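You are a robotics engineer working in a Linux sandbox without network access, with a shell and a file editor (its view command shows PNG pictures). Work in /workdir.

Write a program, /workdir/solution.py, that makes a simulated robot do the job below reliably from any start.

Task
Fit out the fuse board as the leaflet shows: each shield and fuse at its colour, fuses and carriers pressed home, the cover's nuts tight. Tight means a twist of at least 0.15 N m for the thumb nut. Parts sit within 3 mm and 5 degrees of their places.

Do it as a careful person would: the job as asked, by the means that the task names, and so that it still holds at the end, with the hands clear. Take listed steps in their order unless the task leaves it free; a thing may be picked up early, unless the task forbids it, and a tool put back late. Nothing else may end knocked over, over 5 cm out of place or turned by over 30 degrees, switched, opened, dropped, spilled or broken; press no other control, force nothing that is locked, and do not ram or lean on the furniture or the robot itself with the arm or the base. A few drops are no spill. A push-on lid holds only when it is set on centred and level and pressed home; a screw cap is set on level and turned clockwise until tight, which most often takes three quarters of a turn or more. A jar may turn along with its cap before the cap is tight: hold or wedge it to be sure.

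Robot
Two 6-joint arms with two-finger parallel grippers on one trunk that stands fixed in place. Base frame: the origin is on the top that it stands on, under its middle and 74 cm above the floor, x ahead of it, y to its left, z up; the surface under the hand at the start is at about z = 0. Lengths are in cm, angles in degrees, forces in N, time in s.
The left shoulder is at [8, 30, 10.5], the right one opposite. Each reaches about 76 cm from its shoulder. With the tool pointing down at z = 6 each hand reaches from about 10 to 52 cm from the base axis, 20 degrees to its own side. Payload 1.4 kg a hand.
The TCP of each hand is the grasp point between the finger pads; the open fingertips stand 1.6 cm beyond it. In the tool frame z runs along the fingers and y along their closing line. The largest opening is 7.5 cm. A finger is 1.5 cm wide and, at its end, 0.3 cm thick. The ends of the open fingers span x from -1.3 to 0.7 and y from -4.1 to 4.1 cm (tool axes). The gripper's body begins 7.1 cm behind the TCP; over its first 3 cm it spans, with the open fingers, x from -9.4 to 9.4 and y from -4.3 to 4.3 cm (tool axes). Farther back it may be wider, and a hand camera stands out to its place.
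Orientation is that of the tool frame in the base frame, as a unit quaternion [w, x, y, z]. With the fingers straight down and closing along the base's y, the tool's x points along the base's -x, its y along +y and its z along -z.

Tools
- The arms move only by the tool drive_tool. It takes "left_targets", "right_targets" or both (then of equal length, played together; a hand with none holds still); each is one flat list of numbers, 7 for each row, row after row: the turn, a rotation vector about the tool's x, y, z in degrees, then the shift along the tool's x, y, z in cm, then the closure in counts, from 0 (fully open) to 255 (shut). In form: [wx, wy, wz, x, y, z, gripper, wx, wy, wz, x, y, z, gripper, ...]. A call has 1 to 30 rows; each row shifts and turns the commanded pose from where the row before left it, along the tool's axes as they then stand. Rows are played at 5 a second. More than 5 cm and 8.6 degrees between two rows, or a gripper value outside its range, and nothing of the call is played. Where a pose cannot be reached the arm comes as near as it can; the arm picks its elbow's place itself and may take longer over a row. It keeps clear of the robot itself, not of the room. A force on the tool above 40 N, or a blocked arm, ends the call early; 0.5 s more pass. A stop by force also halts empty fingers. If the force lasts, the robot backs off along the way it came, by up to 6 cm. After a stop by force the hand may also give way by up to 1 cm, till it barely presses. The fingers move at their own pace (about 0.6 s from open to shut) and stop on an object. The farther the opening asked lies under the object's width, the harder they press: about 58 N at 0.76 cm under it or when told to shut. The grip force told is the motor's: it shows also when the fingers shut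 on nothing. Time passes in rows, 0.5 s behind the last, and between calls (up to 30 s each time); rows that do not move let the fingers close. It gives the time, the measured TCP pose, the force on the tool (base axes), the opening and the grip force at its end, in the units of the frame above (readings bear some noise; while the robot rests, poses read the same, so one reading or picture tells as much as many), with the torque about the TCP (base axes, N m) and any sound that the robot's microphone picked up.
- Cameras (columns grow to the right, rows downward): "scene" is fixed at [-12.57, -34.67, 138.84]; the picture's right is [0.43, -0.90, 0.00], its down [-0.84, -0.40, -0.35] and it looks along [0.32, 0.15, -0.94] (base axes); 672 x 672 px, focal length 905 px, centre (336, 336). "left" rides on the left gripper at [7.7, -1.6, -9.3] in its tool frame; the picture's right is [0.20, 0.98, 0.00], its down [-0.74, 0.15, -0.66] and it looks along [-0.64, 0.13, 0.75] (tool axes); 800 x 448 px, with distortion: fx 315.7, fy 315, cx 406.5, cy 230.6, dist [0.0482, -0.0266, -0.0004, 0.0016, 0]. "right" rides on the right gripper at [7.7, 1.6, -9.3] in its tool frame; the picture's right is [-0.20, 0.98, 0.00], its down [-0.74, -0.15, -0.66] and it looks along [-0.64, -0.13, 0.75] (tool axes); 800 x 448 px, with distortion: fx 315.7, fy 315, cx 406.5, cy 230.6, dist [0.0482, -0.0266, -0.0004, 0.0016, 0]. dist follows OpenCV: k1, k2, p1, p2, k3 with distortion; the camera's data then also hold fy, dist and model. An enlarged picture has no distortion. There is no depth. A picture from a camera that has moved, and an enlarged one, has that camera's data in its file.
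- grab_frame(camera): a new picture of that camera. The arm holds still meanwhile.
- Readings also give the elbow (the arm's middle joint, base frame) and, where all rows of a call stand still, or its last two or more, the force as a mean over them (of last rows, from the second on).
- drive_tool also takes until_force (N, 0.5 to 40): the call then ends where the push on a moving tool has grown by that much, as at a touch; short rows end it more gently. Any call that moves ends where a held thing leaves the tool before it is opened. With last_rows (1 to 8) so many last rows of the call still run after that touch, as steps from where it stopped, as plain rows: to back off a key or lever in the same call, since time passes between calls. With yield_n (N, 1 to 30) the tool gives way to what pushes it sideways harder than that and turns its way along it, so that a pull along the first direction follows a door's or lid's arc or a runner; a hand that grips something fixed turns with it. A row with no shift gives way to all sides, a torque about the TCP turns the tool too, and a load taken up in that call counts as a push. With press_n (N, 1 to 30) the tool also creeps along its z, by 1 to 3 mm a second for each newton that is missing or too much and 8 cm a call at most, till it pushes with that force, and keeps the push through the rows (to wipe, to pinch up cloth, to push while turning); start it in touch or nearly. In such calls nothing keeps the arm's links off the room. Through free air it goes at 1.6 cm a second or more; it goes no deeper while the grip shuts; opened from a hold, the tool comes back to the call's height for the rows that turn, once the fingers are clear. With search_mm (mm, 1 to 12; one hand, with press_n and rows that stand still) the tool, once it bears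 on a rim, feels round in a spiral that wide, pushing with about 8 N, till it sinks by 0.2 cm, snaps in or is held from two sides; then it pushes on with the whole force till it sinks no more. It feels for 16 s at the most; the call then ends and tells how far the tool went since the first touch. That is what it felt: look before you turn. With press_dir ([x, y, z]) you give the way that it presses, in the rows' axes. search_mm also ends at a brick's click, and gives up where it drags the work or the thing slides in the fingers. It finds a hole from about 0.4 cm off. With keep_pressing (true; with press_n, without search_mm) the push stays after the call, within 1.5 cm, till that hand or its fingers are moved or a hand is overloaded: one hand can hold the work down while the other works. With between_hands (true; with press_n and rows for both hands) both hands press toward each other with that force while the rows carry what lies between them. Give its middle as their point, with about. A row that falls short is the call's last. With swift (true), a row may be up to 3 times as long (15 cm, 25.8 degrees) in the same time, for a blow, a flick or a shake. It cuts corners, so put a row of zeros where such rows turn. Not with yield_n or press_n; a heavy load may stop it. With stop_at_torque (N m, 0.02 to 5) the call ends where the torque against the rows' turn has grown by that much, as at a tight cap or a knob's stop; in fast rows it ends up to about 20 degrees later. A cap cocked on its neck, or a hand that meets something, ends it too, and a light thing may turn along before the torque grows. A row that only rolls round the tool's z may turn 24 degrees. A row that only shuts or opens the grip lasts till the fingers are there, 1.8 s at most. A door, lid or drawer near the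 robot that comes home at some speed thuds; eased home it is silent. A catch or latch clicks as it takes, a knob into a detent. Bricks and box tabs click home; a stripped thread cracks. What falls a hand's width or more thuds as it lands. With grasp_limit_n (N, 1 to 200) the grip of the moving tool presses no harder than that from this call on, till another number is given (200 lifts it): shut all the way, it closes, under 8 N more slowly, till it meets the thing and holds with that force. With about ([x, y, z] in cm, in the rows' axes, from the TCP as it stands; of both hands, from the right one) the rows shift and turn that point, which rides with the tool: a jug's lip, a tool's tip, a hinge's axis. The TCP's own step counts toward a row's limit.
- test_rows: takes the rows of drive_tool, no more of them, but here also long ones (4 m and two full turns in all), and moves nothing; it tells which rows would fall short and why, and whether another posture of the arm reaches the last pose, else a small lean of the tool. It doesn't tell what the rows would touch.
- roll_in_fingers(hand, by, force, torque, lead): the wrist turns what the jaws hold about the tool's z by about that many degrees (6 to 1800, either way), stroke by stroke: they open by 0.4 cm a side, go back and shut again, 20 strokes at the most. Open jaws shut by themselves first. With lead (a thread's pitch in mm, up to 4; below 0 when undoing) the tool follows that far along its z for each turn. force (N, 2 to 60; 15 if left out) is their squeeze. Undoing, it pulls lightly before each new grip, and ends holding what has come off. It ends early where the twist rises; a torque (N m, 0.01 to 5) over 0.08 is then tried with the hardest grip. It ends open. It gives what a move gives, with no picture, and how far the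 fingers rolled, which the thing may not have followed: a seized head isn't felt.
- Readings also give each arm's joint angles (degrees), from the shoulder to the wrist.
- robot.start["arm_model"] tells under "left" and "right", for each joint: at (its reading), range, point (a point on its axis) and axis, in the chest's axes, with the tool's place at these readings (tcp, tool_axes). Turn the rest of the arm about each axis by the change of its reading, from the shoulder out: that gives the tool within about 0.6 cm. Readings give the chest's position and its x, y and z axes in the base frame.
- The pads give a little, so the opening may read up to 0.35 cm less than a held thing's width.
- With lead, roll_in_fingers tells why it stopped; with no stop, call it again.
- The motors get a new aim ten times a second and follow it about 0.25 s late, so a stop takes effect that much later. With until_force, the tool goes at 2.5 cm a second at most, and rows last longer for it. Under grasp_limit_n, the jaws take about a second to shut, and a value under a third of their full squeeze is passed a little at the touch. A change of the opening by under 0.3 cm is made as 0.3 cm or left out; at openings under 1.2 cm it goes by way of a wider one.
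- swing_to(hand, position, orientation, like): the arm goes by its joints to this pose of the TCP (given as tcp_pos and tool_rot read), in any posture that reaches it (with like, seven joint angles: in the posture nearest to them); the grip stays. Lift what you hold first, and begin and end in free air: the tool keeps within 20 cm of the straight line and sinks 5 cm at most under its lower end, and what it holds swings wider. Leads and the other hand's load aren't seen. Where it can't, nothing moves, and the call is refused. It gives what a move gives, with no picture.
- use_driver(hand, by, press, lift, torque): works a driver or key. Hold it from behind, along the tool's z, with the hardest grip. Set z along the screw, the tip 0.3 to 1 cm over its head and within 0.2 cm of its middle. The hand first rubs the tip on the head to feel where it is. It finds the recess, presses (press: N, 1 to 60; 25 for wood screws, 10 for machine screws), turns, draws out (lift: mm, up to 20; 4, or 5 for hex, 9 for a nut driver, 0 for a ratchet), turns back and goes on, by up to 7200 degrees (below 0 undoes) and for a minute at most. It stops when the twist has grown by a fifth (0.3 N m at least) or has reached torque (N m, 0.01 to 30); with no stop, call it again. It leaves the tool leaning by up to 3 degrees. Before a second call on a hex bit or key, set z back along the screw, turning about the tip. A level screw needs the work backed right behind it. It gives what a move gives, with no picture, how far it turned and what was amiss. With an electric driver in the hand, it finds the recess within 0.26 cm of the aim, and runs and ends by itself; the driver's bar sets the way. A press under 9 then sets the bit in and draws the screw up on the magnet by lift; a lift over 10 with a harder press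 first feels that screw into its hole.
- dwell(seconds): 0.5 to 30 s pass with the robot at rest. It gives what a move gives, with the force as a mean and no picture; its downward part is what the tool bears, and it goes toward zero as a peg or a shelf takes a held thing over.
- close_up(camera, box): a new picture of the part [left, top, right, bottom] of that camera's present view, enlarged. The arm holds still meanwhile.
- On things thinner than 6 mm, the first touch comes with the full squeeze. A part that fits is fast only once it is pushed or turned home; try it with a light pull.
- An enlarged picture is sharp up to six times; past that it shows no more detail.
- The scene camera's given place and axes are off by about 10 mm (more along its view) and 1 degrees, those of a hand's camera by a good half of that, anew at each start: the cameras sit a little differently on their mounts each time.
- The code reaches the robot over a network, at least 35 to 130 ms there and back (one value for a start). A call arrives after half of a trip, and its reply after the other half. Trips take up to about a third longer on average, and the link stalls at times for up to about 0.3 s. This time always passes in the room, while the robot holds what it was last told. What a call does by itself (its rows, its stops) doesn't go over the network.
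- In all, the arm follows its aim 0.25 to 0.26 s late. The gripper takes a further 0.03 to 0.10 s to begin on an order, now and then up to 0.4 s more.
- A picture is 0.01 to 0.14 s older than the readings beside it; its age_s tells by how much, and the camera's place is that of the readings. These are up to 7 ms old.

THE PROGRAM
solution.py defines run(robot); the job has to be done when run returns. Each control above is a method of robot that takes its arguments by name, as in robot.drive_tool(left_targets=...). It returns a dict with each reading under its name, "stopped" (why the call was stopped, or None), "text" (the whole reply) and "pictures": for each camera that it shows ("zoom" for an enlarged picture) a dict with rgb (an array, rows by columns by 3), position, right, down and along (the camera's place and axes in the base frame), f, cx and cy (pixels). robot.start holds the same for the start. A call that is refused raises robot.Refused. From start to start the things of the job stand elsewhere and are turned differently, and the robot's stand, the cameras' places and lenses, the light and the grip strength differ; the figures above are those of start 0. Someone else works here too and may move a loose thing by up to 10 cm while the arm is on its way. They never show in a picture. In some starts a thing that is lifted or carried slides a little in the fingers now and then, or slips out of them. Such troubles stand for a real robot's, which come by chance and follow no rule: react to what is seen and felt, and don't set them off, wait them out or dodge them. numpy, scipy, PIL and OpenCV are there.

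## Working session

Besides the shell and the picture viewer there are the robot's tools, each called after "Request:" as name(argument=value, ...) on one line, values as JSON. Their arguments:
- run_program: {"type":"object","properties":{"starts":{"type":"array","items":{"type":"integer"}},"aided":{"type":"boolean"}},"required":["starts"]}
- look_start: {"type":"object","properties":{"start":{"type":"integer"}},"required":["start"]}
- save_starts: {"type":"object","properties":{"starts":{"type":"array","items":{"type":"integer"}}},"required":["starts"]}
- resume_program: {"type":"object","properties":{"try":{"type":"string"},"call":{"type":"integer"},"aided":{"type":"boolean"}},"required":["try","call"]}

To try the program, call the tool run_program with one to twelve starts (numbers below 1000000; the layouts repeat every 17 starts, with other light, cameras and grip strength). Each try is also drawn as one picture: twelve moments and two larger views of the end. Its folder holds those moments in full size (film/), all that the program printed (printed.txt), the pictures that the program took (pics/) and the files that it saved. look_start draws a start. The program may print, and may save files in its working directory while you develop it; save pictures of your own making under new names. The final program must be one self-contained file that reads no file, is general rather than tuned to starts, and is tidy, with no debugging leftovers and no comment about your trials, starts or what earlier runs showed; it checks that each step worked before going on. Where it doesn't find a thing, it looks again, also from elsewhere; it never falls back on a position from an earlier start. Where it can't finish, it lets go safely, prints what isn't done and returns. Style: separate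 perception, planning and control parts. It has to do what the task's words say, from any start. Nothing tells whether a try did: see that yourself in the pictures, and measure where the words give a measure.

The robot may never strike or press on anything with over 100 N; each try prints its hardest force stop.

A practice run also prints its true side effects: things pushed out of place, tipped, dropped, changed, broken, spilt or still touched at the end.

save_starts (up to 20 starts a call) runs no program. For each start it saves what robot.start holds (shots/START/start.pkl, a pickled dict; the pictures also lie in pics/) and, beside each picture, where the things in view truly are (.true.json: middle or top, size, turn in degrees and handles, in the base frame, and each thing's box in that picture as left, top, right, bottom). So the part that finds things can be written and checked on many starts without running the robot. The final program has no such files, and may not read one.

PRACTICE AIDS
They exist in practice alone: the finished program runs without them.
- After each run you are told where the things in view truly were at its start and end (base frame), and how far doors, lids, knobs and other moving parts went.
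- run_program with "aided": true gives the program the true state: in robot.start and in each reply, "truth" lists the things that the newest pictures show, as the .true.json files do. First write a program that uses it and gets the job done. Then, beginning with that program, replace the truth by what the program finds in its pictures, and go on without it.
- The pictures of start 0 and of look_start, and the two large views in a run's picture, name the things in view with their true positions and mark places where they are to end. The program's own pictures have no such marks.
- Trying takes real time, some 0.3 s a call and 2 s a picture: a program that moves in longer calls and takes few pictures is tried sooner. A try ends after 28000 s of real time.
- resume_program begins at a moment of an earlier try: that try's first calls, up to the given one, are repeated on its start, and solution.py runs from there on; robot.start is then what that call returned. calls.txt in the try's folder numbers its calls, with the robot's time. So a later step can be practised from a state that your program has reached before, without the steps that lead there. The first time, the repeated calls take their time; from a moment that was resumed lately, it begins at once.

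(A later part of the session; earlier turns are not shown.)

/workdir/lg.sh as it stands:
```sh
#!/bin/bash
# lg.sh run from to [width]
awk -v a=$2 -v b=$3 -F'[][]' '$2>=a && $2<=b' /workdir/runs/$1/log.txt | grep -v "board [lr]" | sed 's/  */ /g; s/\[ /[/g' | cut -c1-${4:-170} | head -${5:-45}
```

```bash
cd /workdir && ./lg.sh 036_start41 103 116 170;  ./lg.sh 036_start41 340 392 170 ; ./lg.sh 036_start41 1110 1172 170
```

```text
[103] seated r 0.95 [31.36 -24.65 4.71] slope 1.0 yaw -89.5 
[103] >> seated white shield [0. -0.07 0.03 0.97 0.19 0.21] [([32.4, -24.9, 4.7], 90.0, 0, [4.2, 5.2])]
[103] checkpoint whiteshield
[103] == blue shield t 0
[103] choose blue shield [34.73 -12.74 0.5 ] right cost 0.5 open 6.3 skew 0 lean 0 direct
[109] observe 0.3s 
[110] thing r 0.96 [34.47 -12.83 0.33] slope 0.3 yaw 5.7 
[112] !! Trying again: the blue shield has gone
[114] observe 0.2s blue shield [43.1, -14.9, 0.5] 0.96
[115] observe 0.3s 
[116] observe 0.3s 
[343] held r 0.92 [31.59 -24.9 8.12] slope 0.9 yaw -89.1 grip [0.13 -0.14 1.58 0.48 -5.97 -176.14] w 2.19
[355] lower 0.86 z 8.44 F [-0.9 1.7 3.5]
[359] held r 0.92 [31.49 -24.82 7.46] slope 0.9 yaw -89.4 grip [0.03 -0.1 1.43 0.48 -5.97 -176.14] w 2.19
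[365] held r 0.95 [31.83 -24.58 7.65] slope 1.1 yaw -89.2 grip [0.03 -0.1 1.43 0.49 -5.97 -175.97] w 2.19
[371] lower -0.04 z 8.44 F [0. -0.3 -0.1]
[376] seated r 0.81 [31.68 -24.63 6.99] slope 0.3 yaw -89.3 
[376] >> seated white fuse [-0. -0.07 0.49 -0.08 -0. 0. ] [([32.4, -24.9, 7.0], 90.0, 108, [6.6, 7.4])]
[385] lower 0.33 z 8.72 F [-0.5 1.7 5.2]
[386] press z 8.05 F [0.23 -1.84 22.79]
[387] press z 8.42 F [1.18 0.84 4.51]
[392] seated r 0.83 [31.68 -24.57 6.49] slope 0.3 yaw -89.2 
[392] >> seated white fuse [0. -0.04 0.02 0.05 0. 0. ] [([32.5, -24.9, 6.5], -96.0, 75, [6.1, 6.9])]
[392] checkpoint whitefuse
[392] == blue fuse t 0
[1111] held r 0.93 [18.16 -0.79 2.35] slope 0.4 yaw 141.3 grip [-0.04 0.06 1.54 -0.27 0.26 0. ] w 2.48
[1118] held r 0.93 [31.91 -27.91 8.87] slope 0.4 yaw -88.6 grip [-0.04 0.06 1.54 -0.27 0.25 0.65] w 2.48
[1124] held r 0.93 [31.78 -27.93 8.44] slope 0.6 yaw -90.1 grip [-0.03 0.06 1.54 -0.27 0.26 0.13] w 2.48
[1138] lower 0.73 z 8.55 F [0.8 -1.2 4.6]
[1142] held r 0.95 [31.64 -27.77 7.62] slope 0.8 yaw -89.7 grip [0.13 0.02 1.27 -0.27 0.26 0.08] w 2.48
[1146] lower 0.07 z 8.66 F [0.7 -0.1 0.1]
[1151] seated r 0.58 [31.89 -27.83 7.43] slope 11.6 yaw -89.3 
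[1151] >> seated blue fuse [0. 0.1 0.79 11.6 -0. -0. ] [([32.6, -28.4, 7.3], 84.0, 53, [6.5, 8.0])]
[1151] !! Trying again: the blue fuse doesn't lie square on its clips
[1152] choose blue fuse [31.89 -27.83 7.43] right cost 0.9 open 4.2 skew 0 lean 12 direct
[1155] observe 0.0s blue fuse [31.9, -27.8, 7.4] 0.20
[1156] thing r 0.92 [31.92 -28.09 6.92] slope 1.7 yaw -97.4 
[1158] thing r 0.78 [31.92 -28.01 7.22] slope 1.5 yaw -96.5 
[1160] thing r 0.82 [31.97 -28.01 7.25] slope 5.9 yaw -93.8 
[1162] thing r 0.93 [31.85 -28.19 6.92] slope 0.0 yaw -96.6 
[1164] thing r 0.91 [31.86 -28.16 6.91] slope 0.0 yaw -96.8 
[1170] !! Trying again: the fingers didn't shut on the blue fuse as they should
[1171] choose blue fuse [31.86 -28.16 6.91] right cost 0.7 open 4.2 skew 0 lean 0 direct
```

```bash
cd /workdir; wc -l src/*; ls dev; ls runs | tail -5
```

```text
    19 src/00_head.py
   156 src/10_geometry.py
    84 src/20_shape.py
   213 src/22_things.py
    82 src/24_kinematics.py
   174 src/30_vision.py
    83 src/32_calibration.py
   146 src/34_detect.py
   127 src/36_world.py
   148 src/38_scout.py
   337 src/40_planning.py
   201 src/50_control.py
   369 src/60_job.py
  2139 total
__pycache__
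ba.pkl
ba.py
ba2.pkl
base.py
boardfit.py
clipfit.py
data.py
e_1.py
e_2.py
e_3.py
e_4.py
e_5.py
e_6.py
e_7.py
e_8.py
e_9.py
e_full.py
e_survey.py
ed.py
edge0.py
fingerfit.py
fingerfit2.py
harness.py
kcal.py
kcal2.py
kin0.py
kobs.pkl
partfit.py
r_cover.py
r_fuse.py
r_gamma.py
r_look.py
r_nut.py
r_parts.py
refine.py
rough.py
sol.py
t_b2.py
t_board.py
t_guard.py
t_parts.py
t_parts2.py
t_plan.py
t_world.py
ws.py
033_start30
034_start30
035_start30
036_start35
036_start41
```

```bash
cd /workdir; cat src/00_head.py src/10_geometry.py src/20_shape.py src/22_things.py
```

```text
"""Fits out the fuse board: shields, fuses, carriers, cover and thumb nuts, in the leaflet's order.

The file has five parts: geometry, models, perception, planning and control, followed by the job
that ties them together. Lengths are in cm, angles in degrees, forces in N and torques in N m.
"""
import itertools
import math
from collections import namedtuple
from functools import lru_cache

import cv2
import numpy as np
from scipy.spatial import ConvexHull
from scipy.spatial.transform import Rotation


class Setback(Exception):
    """A step didn't work out."""


# ======================================================================================
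# Geometry
# ======================================================================================

X, Y, Z = np.eye(3)
DOWN = np.diag([-1.0, 1.0, -1.0])


def unit(v):
    v = np.asarray(v, float)
    return v / np.maximum(np.linalg.norm(v, axis=-1, keepdims=True), 1e-9)


def dot(a, b):
    return (a * b).sum(-1)


def norm(v):
    return float(np.linalg.norm(v))


def wrap(angle, period=360):
    return (angle + period / 2) % period - period / 2


def bearing(v):
    return math.degrees(math.atan2(v[1], v[0]))


def turn(vector):
    """Rotation matrix of a rotation vector."""
    return cv2.Rodrigues(np.radians(np.asarray(vector, float)))[0]


def turn_of(rotation):
    """Rotation vector of a rotation matrix."""
    return np.degrees(Rotation.from_matrix(rotation).as_rotvec())


def squared_up(rotation):
    u, _, v = np.linalg.svd(rotation)
    return u @ v


def frame(place=(0, 0, 0), rotation=None):
    pose = np.eye(4)
    pose[:3, 3] = place
    if rotation is not None:
        pose[:3, :3] = rotation
    return pose


def upright(place, yaw):
    return frame(place, turn(Z * yaw))


def inverse(pose):
    return frame(-pose[:3, :3].T @ pose[:3, 3], pose[:3, :3].T)


def carry(pose, points):
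    return np.asarray(points, float) @ pose[:3, :3].T + pose[:3, 3]


def shifted(pose, shift):
    return frame(pose[:3, 3] + shift, pose[:3, :3])


def raised(pose, height):
    return shifted(pose, Z * height)


def stepped(pose, step):
    """The pose after a shift and a turn (six numbers) along its own axes."""
    return pose @ frame(step[:3], turn(step[3:]))


def step_between(first, second):
    change = inverse(first) @ second
    return np.r_[change[:3, 3], turn_of(change[:3, :3])]


def blend(first, second, share):
    return stepped(first, step_between(first, second) * share)


def tool_turn(yaw, pitch=0, roll=0):
    """Fingers down, turned by yaw, then leant about the closing line (pitch) and across it (roll)."""
    return turn(Z * yaw) @ DOWN @ turn(Y * pitch) @ turn(X * roll)


class Solid:
    """A convex body, given by its corners and by the planes of its faces."""

    def __init__(self, corners, planes=None):
        self.corners = np.asarray(corners, float)
        if planes is None:
            planes = np.unique(ConvexHull(self.corners).equations.round(6), axis=0)
        self.planes = planes
        self.middle = self.corners.mean(0)
        self.radius = np.linalg.norm(self.corners - self.middle, axis=1).max()

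    @classmethod
    def box(cls, low, high):
        planes = np.c_[np.vstack([np.eye(3), -np.eye(3)]), np.r_[-np.array(high), low]]
        return cls(list(itertools.product(*zip(low, high))), planes)

    @classmethod
    def rod(cls, start, end, radius):
        rim = radius * circle(np.subtract(end, start), 12)
        return cls(np.vstack([rim + start, rim + end]))

    def at(self, pose):
        normals = self.planes[:, :3] @ pose[:3, :3].T
        return Solid(carry(pose, self.corners), np.c_[normals, self.planes[:, 3] - normals @ pose[:3, 3]])

    def depths(self, points):
        """How far points lie outside the body; negative inside."""
        return (points @ self.planes[:, :3].T + self.planes[:, 3]).max(1)

    def hides(self, eye, points, grow=0.0):
        """Whether the body, grown a little, lies between the eye and each point."""
        room = grow - self.planes[:, 3] - self.planes[:, :3] @ eye
        rate = (points - eye) @ self.planes[:, :3].T
        rate[rate == 0] = 1e-12
        share = room / rate
        enter = np.where(rate < 0, share, 0).max(1)
        leave = np.where(rate > 0, share, 1).min(1)
        return enter < np.minimum(leave, 1)


def circle(axis, count):
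    """Unit vectors spread evenly round an axis."""
    axis = unit(axis)
    first = unit(np.cross(axis, (0.6, 0.48, 0.64)))
    angles = np.arange(count)[:, None] * 2 * np.pi / count
    return first * np.cos(angles) + np.cross(axis, first) * np.sin(angles)


def hidden(solids, eye, points, grow=0.0):
    covered = np.zeros(len(points), bool)
    for solid in solids:
        covered |= solid.hides(eye, points, grow)
    return covered


def clearance(points, solids, enough=3.0):
    """The least distance from points to bodies, as far as it is under enough."""
    least = enough
    for solid in solids:
        near = points[np.abs(points - solid.middle).max(1) < solid.radius + enough]
        if len(near):
            least = min(least, solid.depths(near).min())
    return least


# ======================================================================================
# Models: the shapes of the things and of the hand, and the arm's kinematics
# ======================================================================================

ANY = (0, 0, 0)
EDGE, PAINT, FLANK = 0, 1, 2
Outline = namedtuple("Outline", "index points outward")


class Shape:
    """A thing as a camera sees it: samples along its edges, and the bodies that it is made of.

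    A sample knows the normals of the two faces that meet in it, how round the edge is there, and
    which way the colour changes from the outside to the inside (ANY where that isn't known).
    """

    def __init__(self):
        self.solids = []
        self.table = np.zeros((0, 18))

    def add(self, points, along, face, side, radius, style, step, weight=1.0):
        parts = [(along, 3), (face, 3), (side, 3), (unit(step), 3), (radius, 1), (style, 1), (weight, 1)]
        columns = [np.broadcast_to(np.asarray(value, float), (len(points), width)) for value, width in parts]
        self.table = np.vstack([self.table, np.hstack([points] + columns)])
        self.points, self.along, self.face, self.side, self.step = np.split(self.table[:, :15], 5, axis=1)
        self.radius, self.style, self.weight = self.table[:, 15:].T

    def edge(self, start, end, face, side, count, step, radius=0.0, style=EDGE, weight=1.0):
        along = unit(np.subtract(end, start))
        points = np.linspace(start + along * 0.1, end - along * 0.1, count)
        self.add(points, along, face, side, radius, style, step, weight)

    def patch(self, low, high, z, counts, step, facing=1):
        """A level rectangle that is painted on a face or, facing inward (-1), cut out of it."""
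        for y, side in ((low[1], -Y), (high[1], Y)):
            self.edge((low[0], y, z), (high[0], y, z), Z, side * facing, counts[0], step, style=PAINT)
        for x, side in ((low[0], -X), (high[0], X)):
            self.edge((x, low[1], z), (x, high[1], z), Z, side * facing, counts[1], step, style=PAINT)

    def box(self, low, high, counts, step, radius=0.0, foot=True, solid=True, weight=1.0):
        low, high = np.array(low, float), np.array(high, float)
        if solid:
            self.solids.append(Solid.box(low + 0.25 * radius, high - 0.25 * radius))
        half, axes = (high - low) / 2 - radius, np.eye(3)
        for k, first, second in itertools.product(range(3), (-1, 1), (-1, 1)):
            face, side = axes[(k + 1) % 3] * first, axes[(k + 2) % 3] * second
            if counts[k] and (foot or (face + side)[2] >= 0):
                middle, reach = (low + high) / 2 + (face + side) * half, axes[k] * half
                self.edge(middle - reach, middle + reach, face, side, counts[k], step, radius, EDGE, weight)

    def rim(self, centre, axis, size, count, step, radius=0.0, style=EDGE, facing=1, weight=1.0):
        spokes = circle(axis, count)
        points = centre + spokes * (size - radius * facing) - axis * radius
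        self.add(points, np.cross(axis, spokes), axis, spokes * facing, radius, style, step, weight)

    def band(self, centre, axis, size, count, step):
        """A line round a rod where its colour changes."""
        spokes = circle(axis, count)
        self.add(centre + spokes * size, np.cross(axis, spokes), spokes, axis, 0, PAINT, step)

    def rod(self, start, end, size, count, step, weight=1.0):
        self.edge(start, end, ANY, ANY, count, step, size, FLANK, weight)
        self.edge(end, start, ANY, ANY, count, step, size, FLANK, weight)
        self.solids.append(Solid.rod(start, end, size))

    def outline(self, eye):
        """The samples that show as a contour from an eye, given in the shape's own frame."""
        sight = unit(eye - self.points)
        on_face, on_side = dot(sight, self.face), dot(sight, self.side)
        outward = unit(np.cross(self.along, sight))
        lean = np.where(self.style == PAINT, dot(outward, self.side), dot(outward, self.face + self.side))
        outward *= np.where((self.style != FLANK) & (lean < 0), -1, 1)[:, None]
        back = sight - self.along * dot(sight, self.along)[:, None]
        share = np.clip(self.radius / norm(eye) / np.maximum(np.linalg.norm(back, axis=1), 0.05), 0, 0.9)[:, None]
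        points = self.points + self.radius[:, None] * (outward * np.sqrt(1 - share ** 2) + unit(back) * share)
        contour = (np.maximum(on_face, on_side) > 0.05) & (np.minimum(on_face, on_side) <= 0)
        index = np.flatnonzero(np.select([self.style == EDGE, self.style == PAINT], [contour, on_face > 0.1], True))
        index = index[~hidden(self.solids, eye, points[index] + outward[index] * 0.03, -0.02)]
        return Outline(index, points[index], outward[index])

    def bodies(self, pose):
        return [solid.at(pose) for solid in self.solids]


COLOURS = ("white", "blue", "red", "green")
TINTS = {"white": (1, 1, 1), "blue": (-0.5, -0.3, 0.8), "red": (0.8, -0.45, -0.4), "green": (-0.6, 0.7, -0.3),
         "cream": (0.6, 0.55, -0.3), "brass": (0.5, 0.1, -0.85), "wood": (0.5, 0.0, -0.85), "dark": (-1, -1, -1)}

# The board's frame: the origin on the table under the middle of the slots, x from white to green.
SLOT_PITCH = 3.4
BOARD_TOP = 4.2
PEDESTAL_TOP = 5.9
STUD_X = 8.3
PILLAR_TOP = 8.63
STUD_TOP = 10.14
CLIP_FLOOR = 6.12
CARRIER_LEVEL = 6.8
COVER_LEVEL = 8.3
NUT_LEVEL = 9.82
THREAD = 0.48    # how far a nut is screwed down from where its thread takes

SHIELD_HALF = np.array([1.45, 2.65, 0.5])
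CARRIER_HALF = np.array([1.36, 2.3, 1.59])
COVER_HALF = np.array([9.6, 3.47, 2.6])
COVER_PLATE = 0.85
NUT_HALF = np.array([1.05, 1.05, 0.7])
REST_HALF = np.array([7.5, 2.8, 1.15])
FUSE_SIZES = {"white": (0.3175, 1.15), "blue": (0.52, 1.3), "red": (0.635, 1.45), "green": (0.835, 1.75)}


def slot_x(slot):
    return (slot - 1.5) * SLOT_PITCH


def mouth(kind):
    """How far above its seat a fuse lies on its clips before it is pressed in."""
    return 0.35 + 0.6 * kind.half[0]


def board_shape():
    shape = Shape()
    for slot, step in enumerate([(1, 1, 1), (-0.1, 0.35, 0.93), (1, 0, 0), (-0.2, 0.95, 0.2)]):
        x = slot_x(slot)
        shape.patch((x - 1.3, -5.52), (x + 1.3, -4.71), BOARD_TOP + 0.02, (12, 4), step)
        shape.box((x - 1, -1.9, BOARD_TOP - 1), (x + 1, 1.9, PEDESTAL_TOP), (5, 8, 0), ANY, 0.2, False, weight=0.3)
    shape.box((-12.11, -7.5, 0.1), (16.93, 7.5, 1.14), (40, 24, 2), (0.3, -0.2, -0.9), 0.15)
    shape.box((-10.18, -5.76, 1.14), (14.96, 5.76, BOARD_TOP), (40, 20, 4), (-1, -0.9, -0.6), 0.46)
    shape.box((10.9, -3, BOARD_TOP), (13.9, 3, 5.11), (8, 16, 2), (1, 1, 0.8), 0.12)
    shape.box((11.8, -1.79, 5.11), (12.97, -0.44, 6.14), (4, 4, 2), (0, -1, -0.8), 0.15)
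    for x in (-STUD_X, STUD_X):
        shape.rod((x, 0, BOARD_TOP), (x, 0, PILLAR_TOP), 0.56, 10, ANY)
        shape.rim((x, 0, PILLAR_TOP), Z, 0.56, 16, ANY, 0.05)
        shape.rod((x, 0, PILLAR_TOP), (x, 0, STUD_TOP - 0.1), 0.25, 6, ANY)
    return shape


def shield_shape(colour):
    shape, step = Shape(), TINTS[colour]
    (width, length, height), inner_width, inner_length, radius = SHIELD_HALF, 1.07, 1.97, 0.08
    shape.box(-SHIELD_HALF, SHIELD_HALF, (12, 20, 4), step, radius, solid=False)
    for sign in (-1, 1):
        xs, ys = sorted((sign * inner_width, sign * width)), sorted((sign * inner_length, sign * length))
        shape.solids.append(Solid.box((xs[0], -length, -height), (xs[1], length, height)))
        shape.solids.append(Solid.box((-width, ys[0], -height), (width, ys[1], height)))
        x, y = sign * (inner_width + radius), sign * (inner_length + radius)
        for up in (-1, 1):
            z = up * (height - radius)
            shape.edge((x, -inner_length, z), (x, inner_length, z), Z * up, -X * sign, 14, step, radius)
            shape.edge((-inner_width, y, z), (inner_width, y, z), Z * up, -Y * sign, 8, step, radius)
    return shape


def fuse_shape(colour):
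    shape, step = Shape(), TINTS[colour]
    radius, length = FUSE_SIZES[colour]
    body = length - 0.5
    shape.rod(-Y * body, Y * body, radius - 0.02, 14, step)
    for way in (-Y, Y):
        shape.rod(way * body, way * length, radius, 3, ANY, 0.5)
        shape.rim(way * length, way, radius, 24, ANY, 0.05, weight=0.5)
        shape.band(way * body, way, radius, 28, step)
    return shape


def carrier_shape():
    shape = Shape()
    shape.box(-CARRIER_HALF, CARRIER_HALF, (12, 20, 14), TINTS["cream"], 0.08)
    return shape


def cover_shape():
    """The cover is clear; its dark frames, its handle and its holes show."""
    shape, step = Shape(), (-0.3, -0.68, -0.68)
    length, width, height = COVER_HALF
    shape.box((-length, -width, 0.71), (length, width, COVER_PLATE), (30, 12, 0), step, 0.03, False, False)
    shape.patch((-9.02, -2.89), (9.02, 2.89), COVER_PLATE, (30, 10), step, -1)
    shape.box((-2.465, -0.565, COVER_PLATE), (2.465, 0.565, height), (14, 4, 4), step, 0.15)
    for sign in (-1, 1):
        for x, y, z, side in ((length, width, 0.71, -Z), (9.5, 3.35, -1.96, Z), (9.5, 3.35, -height, -Z)):
            shape.edge((-x, sign * y, z), (x, sign * y, z), Y * sign, side, 24, step, style=PAINT)
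            shape.edge((sign * x, -y, z), (sign * x, y, z), X * sign, side, 10, step, style=PAINT)
        shape.rim(np.array([sign * STUD_X, 0, 0.8]), Z, 0.34, 12, TINTS["dark"], style=PAINT, weight=0.5)
    return shape


def nut_shape():
    shape, step = Shape(), TINTS["brass"]
    knurls, top, underside = 1.16, Z * NUT_HALF[2], -Z * 0.25
    shape.rod(underside, top, knurls, 6, step, 0.5)
    shape.rim(underside, -Z, knurls, 36, step, 0.02, weight=0.5)
    shape.rim(top, Z, knurls, 36, step, 0.02, weight=0.5)
    shape.rim(top, Z, knurls, 36, ANY, style=PAINT, weight=0.5)
    shape.rim(top, Z, 0.3, 24, ANY, style=PAINT)
    return shape


def rest_shape():
    shape = Shape()
    length, width, height = REST_HALF
    shape.box(-REST_HALF, (length, width, 1.1 - height), (30, 12, 2), TINTS["wood"], 0.1)
    return shape


def leaflet_shape():
    """The leaflet stands like a tent; its printed face looks along -y."""
    shape = Shape()
    half, foot, top = 21.0, 9.65, np.array([0, 3.6, 26.5])
    low, rise = np.array([0, -foot, 0]), unit(top + Y * foot)
    facing = np.cross(X, rise)
    shape.edge(low - X * half, low + X * half, facing, -rise, 60, (1, 1, 0.7), style=PAINT)
    for side in (-X, X):
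        shape.edge(low + side * half, low + side * half + rise * 16, facing, side, 20, (1, 1, 0.7), style=PAINT)
    shape.solids.append(Solid([corner + side * half for corner in (low, top, Y * foot) for side in (-X, X)]))
    return shape


class Kind:
    """One sort of thing: its shape, its colour, and how high its middle is when it lies on the table."""

    def __init__(self, family, colour, shape, half, count=1):
        self.family, self.colour, self.shape, self.half, self.count = family, colour, shape, np.array(half), count
        self.name = "%s %s" % (colour, family) if family in ("shield", "fuse") else family
        self.height = 0.0 if family in ("board", "leaflet") else self.half[2]
        self.depth_doubt = 0.6 if family in ("fuse", "nut") else 0    # the height of small things can't be told so well
        self.flat = 10 if self.depth_doubt else math.degrees(0.38 / self.half.max())    # the slope that passes for level
        self.solids = shape.solids if family in ("board", "leaflet", "shield") else [Solid.box(-self.half, self.half)]
        if family == "cover":
            self.solids = [Solid.box(-self.half, (*self.half[:2], COVER_PLATE))] + shape.solids


BOARD = Kind("board", "brown", board_shape(), (14.5, 7.5, 5))
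LEAFLET = Kind("leaflet", "white", leaflet_shape(), (21, 9.65, 13))
REST = Kind("rest", "wood", rest_shape(), REST_HALF)
SHIELDS = [Kind("shield", colour, shield_shape(colour), SHIELD_HALF) for colour in COLOURS]
FUSES = [Kind("fuse", colour, fuse_shape(colour), np.array(FUSE_SIZES[colour])[[0, 1, 0]]) for colour in COLOURS]
CARRIER = Kind("carrier", "cream", carrier_shape(), CARRIER_HALF, 4)
COVER = Kind("cover", "dark", cover_shape(), COVER_HALF)
NUT = Kind("nut", "brass", nut_shape(), NUT_HALF, 2)
LOOSE = [REST, COVER, CARRIER, *SHIELDS, NUT, *FUSES]


# A finger in the tool frame, from its tip back: z, x of its front edge, x of its back edge, thickness.
FINGER = np.array([(1.62, 0.71, -0.65, 0.3), (-1.19, 0.7, -2.85, 0.77), (-4.5, 0.76, -5.4, 2.13),
                   (-7.1, 0.76, -7.4, 2.13)])
FINGERTIP = FINGER[0, 0]
WIDEST = 7.5


@lru_cache(64)
def finger_shape(opening):
    shape, step = Shape(), TINTS["dark"]
    for sign in (-1, 1):
        def at(x, thickness, z):
            return np.array([x, sign * (opening / 2 + thickness), z])

        inward = -Y * sign
        shape.edge(at(0.71, 0, 1.4), at(0.65, 0, -1), inward, X, 12, step)
        shape.edge(at(0.45, 0, 1.6), at(-0.8, 0, 1.43), inward, Z, 8, step)
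        shape.edge(at(-0.8, 0, 1.38), at(-5.03, 0.17, -4), inward, unit((-1, 0, 0.6)), 30, step)
        shape.edge(at(0.7, 0.32, 1.4), at(0.72, 0.77, -1.19), unit((0, sign, 0.2)), X, 16, step)
        shape.edge(at(0.72, 0.77, -1.19), at(0.76, 2.13, -4.5), unit((0, sign, 0.4)), X, 16, step)
    return shape


@lru_cache(64)
def hand_solids(opening):
    """The fingers and the gripper's body in the tool frame, for what they hide from a camera."""
    solids = [Solid.box((-9.4, -4.3, -22), (1.0, 4.3, -7.1))]
    for sign, pair in itertools.product((-1, 1), zip(FINGER, FINGER[1:])):
        solids.append(Solid([(x, sign * (opening / 2 + out), z) for z, front, back, thickness in pair
                             for x in (front, back) for out in (0, thickness)]))
    return solids


@lru_cache(64)
def finger_points(opening):
    """Points on the fingers' surface, close together near the tips."""
    points = []
    for z in (FINGERTIP, 1.2, 0.7, 0.1, -0.5, -1.2, -2, -3, -4, -5, -6):
        front, back, thickness = (np.interp(-z, -FINGER[:, 0], FINGER[:, k]) for k in (1, 2, 3))
        points += [(x, sign * (opening / 2 + out), z) for x in np.linspace(back, front, 3 + int((front - back) / 0.9))
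                   for out in (0, thickness) for sign in (-1, 1)]
    return np.array(points)


def grid(*ranges):
    return np.array(list(itertools.product(*ranges)), float)


def body_points(camera):
    """Points on the gripper's body and on the camera that rides at the given place."""
    body = grid(np.linspace(-9.4, 0.8, 7), np.linspace(-4.3, 4.3, 6), (-7.1, -10))
    wrist = grid((-8.4, -4.4, -0.4), (-4, 0, 4), (-14, -18, -22, -26))
    lens = grid((-1.7, 0, 1.7), (-1.7, 0, 1.7), (-2, 0, 2)) + camera
    return np.vstack([body, wrist, lens, np.linspace((0, 0, -12), camera, 6)])
```

```bash
cd /workdir; cat src/24_kinematics.py src/30_vision.py src/32_calibration.py
```

```text
JOINTS = [0, 1, 3, 4, 5, 6]
STIFFNESS = np.radians([80, 80, 80, 10, 10, 10])    # N m for each degree that a joint trails its aim


class Kinematics:
    """The nominal chain of one arm, as robot.start tells it."""

    def __init__(self, start, side):
        model, chest = start["arm_model"][side], np.array(start["chest position"])
        self.home = np.array(model["at"])[JOINTS]
        self.limits = np.array(model["range"])[JOINTS]
        self.points = np.array(model["point"])[JOINTS] + chest
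        self.axes = unit(np.array(model["axis"])[JOINTS])
        self.tool = frame(np.array(model["tcp"]) + chest, squared_up(np.array(model["tool_axes"]).T))
        self.foot = self.points[0] * (1, 1, 0)

    def chain(self, joints):
        """The tool's pose, and a point on and the direction of each joint's axis."""
        rotation, shift, points, axes = np.eye(3), np.zeros(3), [], []
        for point, axis, angle in zip(self.points, self.axes, joints - self.home):
            points.append(rotation @ point + shift)
            axes.append(rotation @ axis)
            rotation = rotation @ turn(axis * angle)
            shift = points[-1] - rotation @ point
        return frame(shift, rotation) @ self.tool, np.array(points), np.array(axes)

    def pose(self, joints):
        return self.chain(joints)[0]

    def jacobian(self, joints, point=None):
        """The tool's pose, and how a point that rides on it shifts and turns with each joint."""
        pose, points, axes = self.chain(joints)
        lever = (pose[:3, 3] if point is None else point) - points
        return pose, np.vstack([np.radians(np.cross(axes, lever)).T, axes.T])

    def solve(self, pose, joints=None):
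        """The joint angles for a pose, whatever their limits; None where the arm is too short."""
        if joints is None:
            azimuth = bearing(carry(pose, (-4.4, 0, -16.5)) - self.foot)
            roll = wrap(bearing(pose[:3, 1]) - 90 - azimuth)
            joints = np.array([azimuth * self.axes[0, 2], 25, 85, 70, 90, roll * self.axes[5, 2]])
        for _ in range(16):
            now, jacobian = self.jacobian(joints)
            turning = np.degrees(cv2.Rodrigues(pose[:3, :3] @ now[:3, :3].T)[0].ravel())
            error = np.r_[pose[:3, 3] - now[:3, 3], turning]
            if np.abs(error).max() < 2e-3:
                return joints
            step = np.linalg.solve(jacobian.T @ jacobian + 1e-5 * np.eye(6), jacobian.T @ error)
            joints = joints + step * min(1, 30 / np.abs(step).max())
        return None

    def margin(self, joints):
        """Degrees to the nearest joint limit, counting a stretched elbow as one."""
        if joints is None:
            return -90.0
        return min((joints - self.limits[:, 0]).min(), (self.limits[:, 1] - joints).min(), joints[2] - 22)

    def loads(self, joints):
        """The arm's own weight as a torque on each joint, in rough units."""
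        pose, points, axes = self.chain(joints)
        masses = [((points[1] + points[2]) / 2, 1.0, 1), ((points[2] + points[3]) / 2, 1.0, 2),
                  (points[4], 0.5, 3), ((points[5] + pose[:3, 3]) / 2, 0.7, 5)]
        loads = np.zeros(6)
        for place, mass, last in masses:
            loads[:last + 1] += mass * dot(np.cross(place - points, -Z), axes)[:last + 1] / 30
        return loads


    def stand(self):
        """The arm's foot plate and column."""
        return [Solid.box(self.foot - (3.8, 10.3, 0), self.foot + (3.8, 10.3, 0.4)),
                Solid.rod(self.foot, self.foot + Z * 14, 4.6)]

    def links(self, joints):
        """Bodies round the upper arm, the forearm and the wrist."""
        points = self.chain(joints)[1]
        ends = [(points[1], points[2], 4.6), (points[2], points[3], 5.5), (points[3], points[5], 6.0)]
        return [Solid.rod(start - unit(end - start) * 3, end + unit(end - start) * 4, size) for start, end, size in ends]


POLE = [Solid.rod((0, 0, 0), (0, 0, 12), 6.0), Solid.rod((0, 0, 0), (0, 0, 60), 3.2)]

# ======================================================================================
# Perception
# ======================================================================================

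Fit = namedtuple("Fit", "pose spread score")
Edges = namedtuple("Edges", "view points normals targets weights found")


def spread_of(*deviations):
    return np.diag(np.square(np.array(deviations, float)))


def camera_pose(picture):
    return frame(picture["position"], squared_up(np.column_stack([picture[k] for k in ("right", "down", "along")])))


class View:
    """A picture without distortion, with the place of its camera and the bodies that stand in its way."""

    def __init__(self, rgb, focal, centre, pose, blocks=()):
        self.smooth = cv2.GaussianBlur(rgb.astype(np.float32), (0, 0), 0.8)
        self.log = np.log(self.smooth + 8)
        self.size = np.array(rgb.shape[1::-1])
        self.focal, self.centre = focal, np.array(centre) - 0.5
        self.pose, self.blocks = pose, list(blocks)

    @property
    def eye(self):
        return self.pose[:3, 3]

    def local(self, points):
        return (np.asarray(points, float) - self.eye) @ self.pose[:3, :3]

    def project(self, local):
        return local[..., :2] * (self.focal / np.maximum(local[..., 2:], 1e-3)) + self.centre.astype(local.dtype)

    def pixels(self, points):
        return self.project(self.local(points))

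    def scale(self, point):
        """Pixels to a cm at a point."""
        return self.focal / max(self.local(point)[2], 2.0)

    def ground(self, pixel, height):
        """The point at a height that shows at a pixel; far away where the pixel looks above it."""
        ray = self.pose[:3, :3] @ np.r_[(pixel - self.centre) / self.focal, 1]
        return self.eye + ray * (height - self.eye[2]) / min(ray[2], -0.02)

    def shows(self, points, blocks=(), border=3):
        pixels = self.pixels(points)
        shown = ((pixels > border) & (pixels < self.size - 1 - border)).all(1) & (self.local(points)[:, 2] > 2)
        shown[shown] = ~hidden(self.blocks + list(blocks), self.eye, points[shown], 0.03)
        return shown

    def sample(self, image, pixels):
        pixels = pixels.astype(np.float32)
        return cv2.remap(image, pixels[..., 0], pixels[..., 1], cv2.INTER_LINEAR, borderMode=cv2.BORDER_REPLICATE)

    def contour(self, shape, pose, blocks=()):
        """The samples of a shape that show in this picture, in the shape's frame."""
        outline = shape.outline(carry(inverse(pose), self.eye))
        shown = self.shows(carry(pose, outline.points), blocks)
        return Outline(*(column[shown] for column in outline))

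    def rates(self, pose, points, normals):
        """Pixels that points of a thing move along normals with each shift and turn of the thing."""
        local = self.local(carry(pose, points))
        depth = local[:, 2:]
        rate = np.hstack([normals / depth, -dot(normals, local[:, :2])[:, None] / depth ** 2]) * self.focal
        rate = rate @ self.pose[:3, :3].T @ pose[:3, :3]
        return np.hstack([rate, np.radians(np.cross(points, rate))])


def find_edges(view, shape, pose, reach, blocks):
    """Looks across a shape's contour, reach pixels each way, for the edges of the picture."""
    index, points, outward = view.contour(shape, pose, blocks)
    if len(index) == 0:
        return None
    pixels = view.pixels(carry(pose, points))
    tangents = unit(view.pixels(carry(pose, points + 0.01 * shape.along[index])) - pixels)
    normals = tangents[:, ::-1] * (1, -1)
    normals *= np.where(dot(normals, view.pixels(carry(pose, points + 0.01 * outward)) - pixels) < 0, -1, 1)[:, None]
    offsets = np.arange(-reach - 1, reach + 2)
    lines = pixels[:, None] + normals[:, None] * offsets[:, None]
    colours = sum(view.sample(view.smooth, lines + tangents[:, None] * side) for side in (-1.5, 0, 1.5)) / 3
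    change, step, offsets = (colours[:, :-2] - colours[:, 2:]) / 2, shape.step[index], offsets[1:-1]
    strength = np.where(step.any(1)[:, None], dot(change, step[:, None]), np.linalg.norm(change, axis=2))
    shaded = (step.min(1) > 0.55)[:, None]    # in shade, white may be darker than what lies behind it
    strength = np.maximum(strength, -0.7 * strength * shaded)
    middle = strength[:, 1:-1]
    peaks = np.where((middle > strength[:, :-2]) & (middle >= strength[:, 2:]), middle, 0)
    best = np.argmax(np.sqrt(np.maximum(peaks, 0)) * np.exp(-0.5 * (offsets[1:-1] / reach) ** 2), axis=1)
    rows = np.arange(len(index))
    before, peak, after = (strength[rows, best + k] for k in range(3))
    shift = offsets[best + 1] + np.clip(0.5 * (before - after) / np.minimum(before - 2 * peak + after, -1e-6), -1, 1)
    found = peaks[rows, best] > 2.5
    return Edges(view, points, normals, pixels + normals * shift[:, None], shape.weight[index],
                 found * np.clip(peak / 8, 0, 1))


def misses(edges, pose):
    return dot(edges.targets - edges.view.pixels(carry(pose, edges.points)), edges.normals)


def fit(views, shape, guess, spread, reach, blocks=(), start=None):
    """Lays a shape onto the edges in some pictures.

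    The guess may be off as the covariance spread says; edges are sought within reach cm of it. The
    score is the share of the contour that an edge bears out.
    """
    pose, prior = guess if start is None else start, np.linalg.inv(spread)
    scales = [view.scale(pose[:3, 3]) for view in views]
    reaches = [reach]
    while reaches[-1] * max(scales) > 4:
        reaches.append(reaches[-1] * 0.6)
    for reach in reaches + reaches[-1:]:
        spans = [max(3, round(reach * scale)) for scale in scales]
        seen = [(find_edges(view, shape, pose, span, blocks), span) for view, span in zip(views, spans)]
        seen = [(edges, span) for edges, span in seen if edges]
        if not seen:
            return Fit(guess, spread, 0.0)
        for lap in range(4):
            matrix, pull = prior.copy(), -prior @ step_between(guess, pose)
            for edges, span in seen:
                miss, rates = misses(edges, pose), edges.view.rates(pose, edges.points, edges.normals)
                slack = max(0.8, span * 0.5 * 0.6 ** lap)
                weights = edges.weights * edges.found / (1 + (miss / slack) ** 2) ** 2 / slack ** 2
                matrix += rates.T @ (rates * weights[:, None])
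                pull += rates.T @ (weights * miss)
            pose = stepped(pose, np.linalg.solve(matrix, pull))
    agreed = total = 0
    for edges, _ in seen:
        close = np.abs(misses(edges, pose)) < max(1.0, 0.03 * edges.view.scale(pose[:3, 3]))
        agreed += edges.weights @ (close & (edges.found > 0))
        total += edges.weights.sum()
    step = step_between(guess, pose)
    likely = step @ prior @ step < 60
    return Fit(pose, np.linalg.inv(matrix), likely * agreed / (total + 3))


def scan(view, shape, poses, radius, blocks=(), grain=0.15, normal=Z):
    """Slides a shape from each pose over the plane with the given normal, within radius cm.

    Gives (contrast, pose) for the place where the colours inside and outside its contour differ most
    in the expected way, the best first.
    """
    results = []
    for pose in poses:
        index, points, outward = view.contour(shape, pose, blocks)
        known = shape.step[index].any(1)
        if known.sum() < 8:
            continue
        index, points, outward = index[known], carry(pose, points[known]), outward[known] @ pose[:3, :3].T
        place = pose[:3, 3]
        gap = max(grain, 1.5 / view.scale(place))
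        span = np.arange(-math.ceil(radius / gap / 1.2), math.ceil(radius / gap / 1.2) + 1) * gap * 1.2
        shifts = grid(span, span) @ circle(normal, 4)[:2]
        slides = (shifts @ view.pose[:3, :3]).astype(np.float32)[:, None]
        inner, outer = (view.sample(view.log, view.project(view.local(points + outward * side).astype(np.float32) + slides))
                        for side in (-gap, gap))
        weights = shape.weight[index]
        contrast = np.tanh(dot(inner - outer, shape.step[index]) / 0.25) @ weights / (weights.sum() + 6)
        best = np.argmax(contrast)
        results.append((contrast[best], shifted(pose, shifts[best])))
    return sorted(results, key=lambda result: -result[0])


def locate(views, shape, poses, radius, spread, blocks=(), tries=2, grain=0.15, normal=Z):
    """Scans the first picture from some poses and fits the shape at the best places."""
    fits = [fit(views, shape, pose, spread, 2 * grain, blocks)
            for contrast, pose in scan(views[0], shape, poses, radius, blocks, grain, normal)[:tries] if contrast > 0.2]
    return max(fits, key=lambda found: found.score, default=Fit(poses[0], spread, 0.0))


def camera_doubt(camera, pose, size):
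    """The covariance of where a thing seems to be, seen by a camera whose mount is off by about size."""
    between = inverse(pose) @ camera
    rotation, place = between[:3, :3], between[:3, 3]
    effect = np.block([[rotation, np.radians(np.cross(place, rotation.T).T)], [np.zeros((3, 3)), rotation]])
    return effect @ spread_of(0.7, 0.7, 1.6, 0.8, 0.8, 0.8) @ effect.T * size ** 2


def find_mount(shots, nominal):
    """A hand camera's true pose in the tool frame, from (view, opening) pairs that show the fingers."""
    first, opening = shots[0]
    for view, _ in shots:
        view.pose, view.blocks = np.eye(4), []
    tool = inverse(nominal)
    spread = camera_doubt(np.eye(4), tool, 0.6)
    starts = [shifted(tool, Z * depth) for depth in np.arange(-2.4, 2.5, 0.4)]
    start = locate([first], finger_shape(opening), starts, 1.6, spread, tries=3, grain=0.1).pose
    scores = []
    for view, opening in shots:
        tool, spread, score = fit([view], finger_shape(opening), tool, spread, 0.12, start=start)
        start = tool
        scores.append(score)
    return inverse(tool), min(scores)


class Calibration:
    """How far the arms' true joint angles lie from their readings, and where the board stands.

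    Each joint has an offset, gives way under the arm's weight and trails by its play when it moves.
    A Kalman filter learns these from things that are seen to lie flat and from the board.
    """

    SLOTS = {"left": slice(0, 18), "right": slice(18, 36)}

    def __init__(self):
        mean = [0, 0, 0, 0, 0, 0] + [0, 0.3, 0.5, 1.8, 0, 0] + [0.15, 0.05, 0.05, 0.05, 0.05, 0.05]
        deviation = [1, 1, 1.2, 2.5, 2, 2] + [0, 0.5, 0.7, 1.5, 1.2, 0] + [0.05] * 6
        self.state = np.array(mean * 2 + [0, 0, 0], float)
        self.spread = spread_of(*deviation * 2, 4, 4, 6)
        self.board_known = False

    @property
    def board(self):
        return upright((*self.state[36:38], 0), self.state[38])

    def set_board(self, pose):
        self.state[36:] = *pose[:2, 3], bearing(pose[:3, 0])
        self.board_known = True

    @staticmethod
    def terms(kin, joints, heading):
        return np.hstack([np.eye(6), np.diag(kin.loads(joints)), -np.diag(heading)])

    def bend(self, side, kin, joints, heading):
        return self.terms(kin, joints, heading) @ self.state[self.SLOTS[side]]

    def learn(self, side, kin, joints, heading, seen, height=None):
        """Takes in a fit of the board or, with a height, of a thing that lies flat at that height."""
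        place, rotation = seen.pose[:3, 3], seen.pose[:3, :3]
        rates = np.zeros((6, len(self.state)))
        jacobian = kin.jacobian(joints + self.bend(side, kin, joints, heading), place)[1]
        rates[:, self.SLOTS[side]] = jacobian @ self.terms(kin, joints, heading)
        if height is None:
            rates[[0, 1, 5], [36, 37, 38]] = -1
            error, rows = np.r_[place - self.board[:3, 3], turn_of(rotation @ self.board[:3, :3].T)], slice(6)
        else:
            up = rotation[:, 2] * np.sign(rotation[2, 2])
            error, rows = np.r_[0, 0, place[2] - height, np.degrees(np.cross(Z, up))], slice(2, 5)
        axes = np.kron(np.eye(2), rotation)
        noise = 4 * axes @ seen.spread @ axes.T + spread_of(0.06, 0.06, 0.08, 0.2, 0.2, 0.2)
        rates, error, noise = rates[rows], error[rows], noise[rows, rows]
        drift = np.zeros(len(self.state))
        drift[self.SLOTS[side]][:6] = 0.03 ** 2
        spread = self.spread + np.diag(drift)
        surprise = np.linalg.inv(rates @ spread @ rates.T + noise)
        if error @ surprise @ error > 60:
            return False
        gain = spread @ rates.T @ surprise
        self.state = self.state - gain @ error
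        self.spread = spread - gain @ rates @ spread
        return True
```

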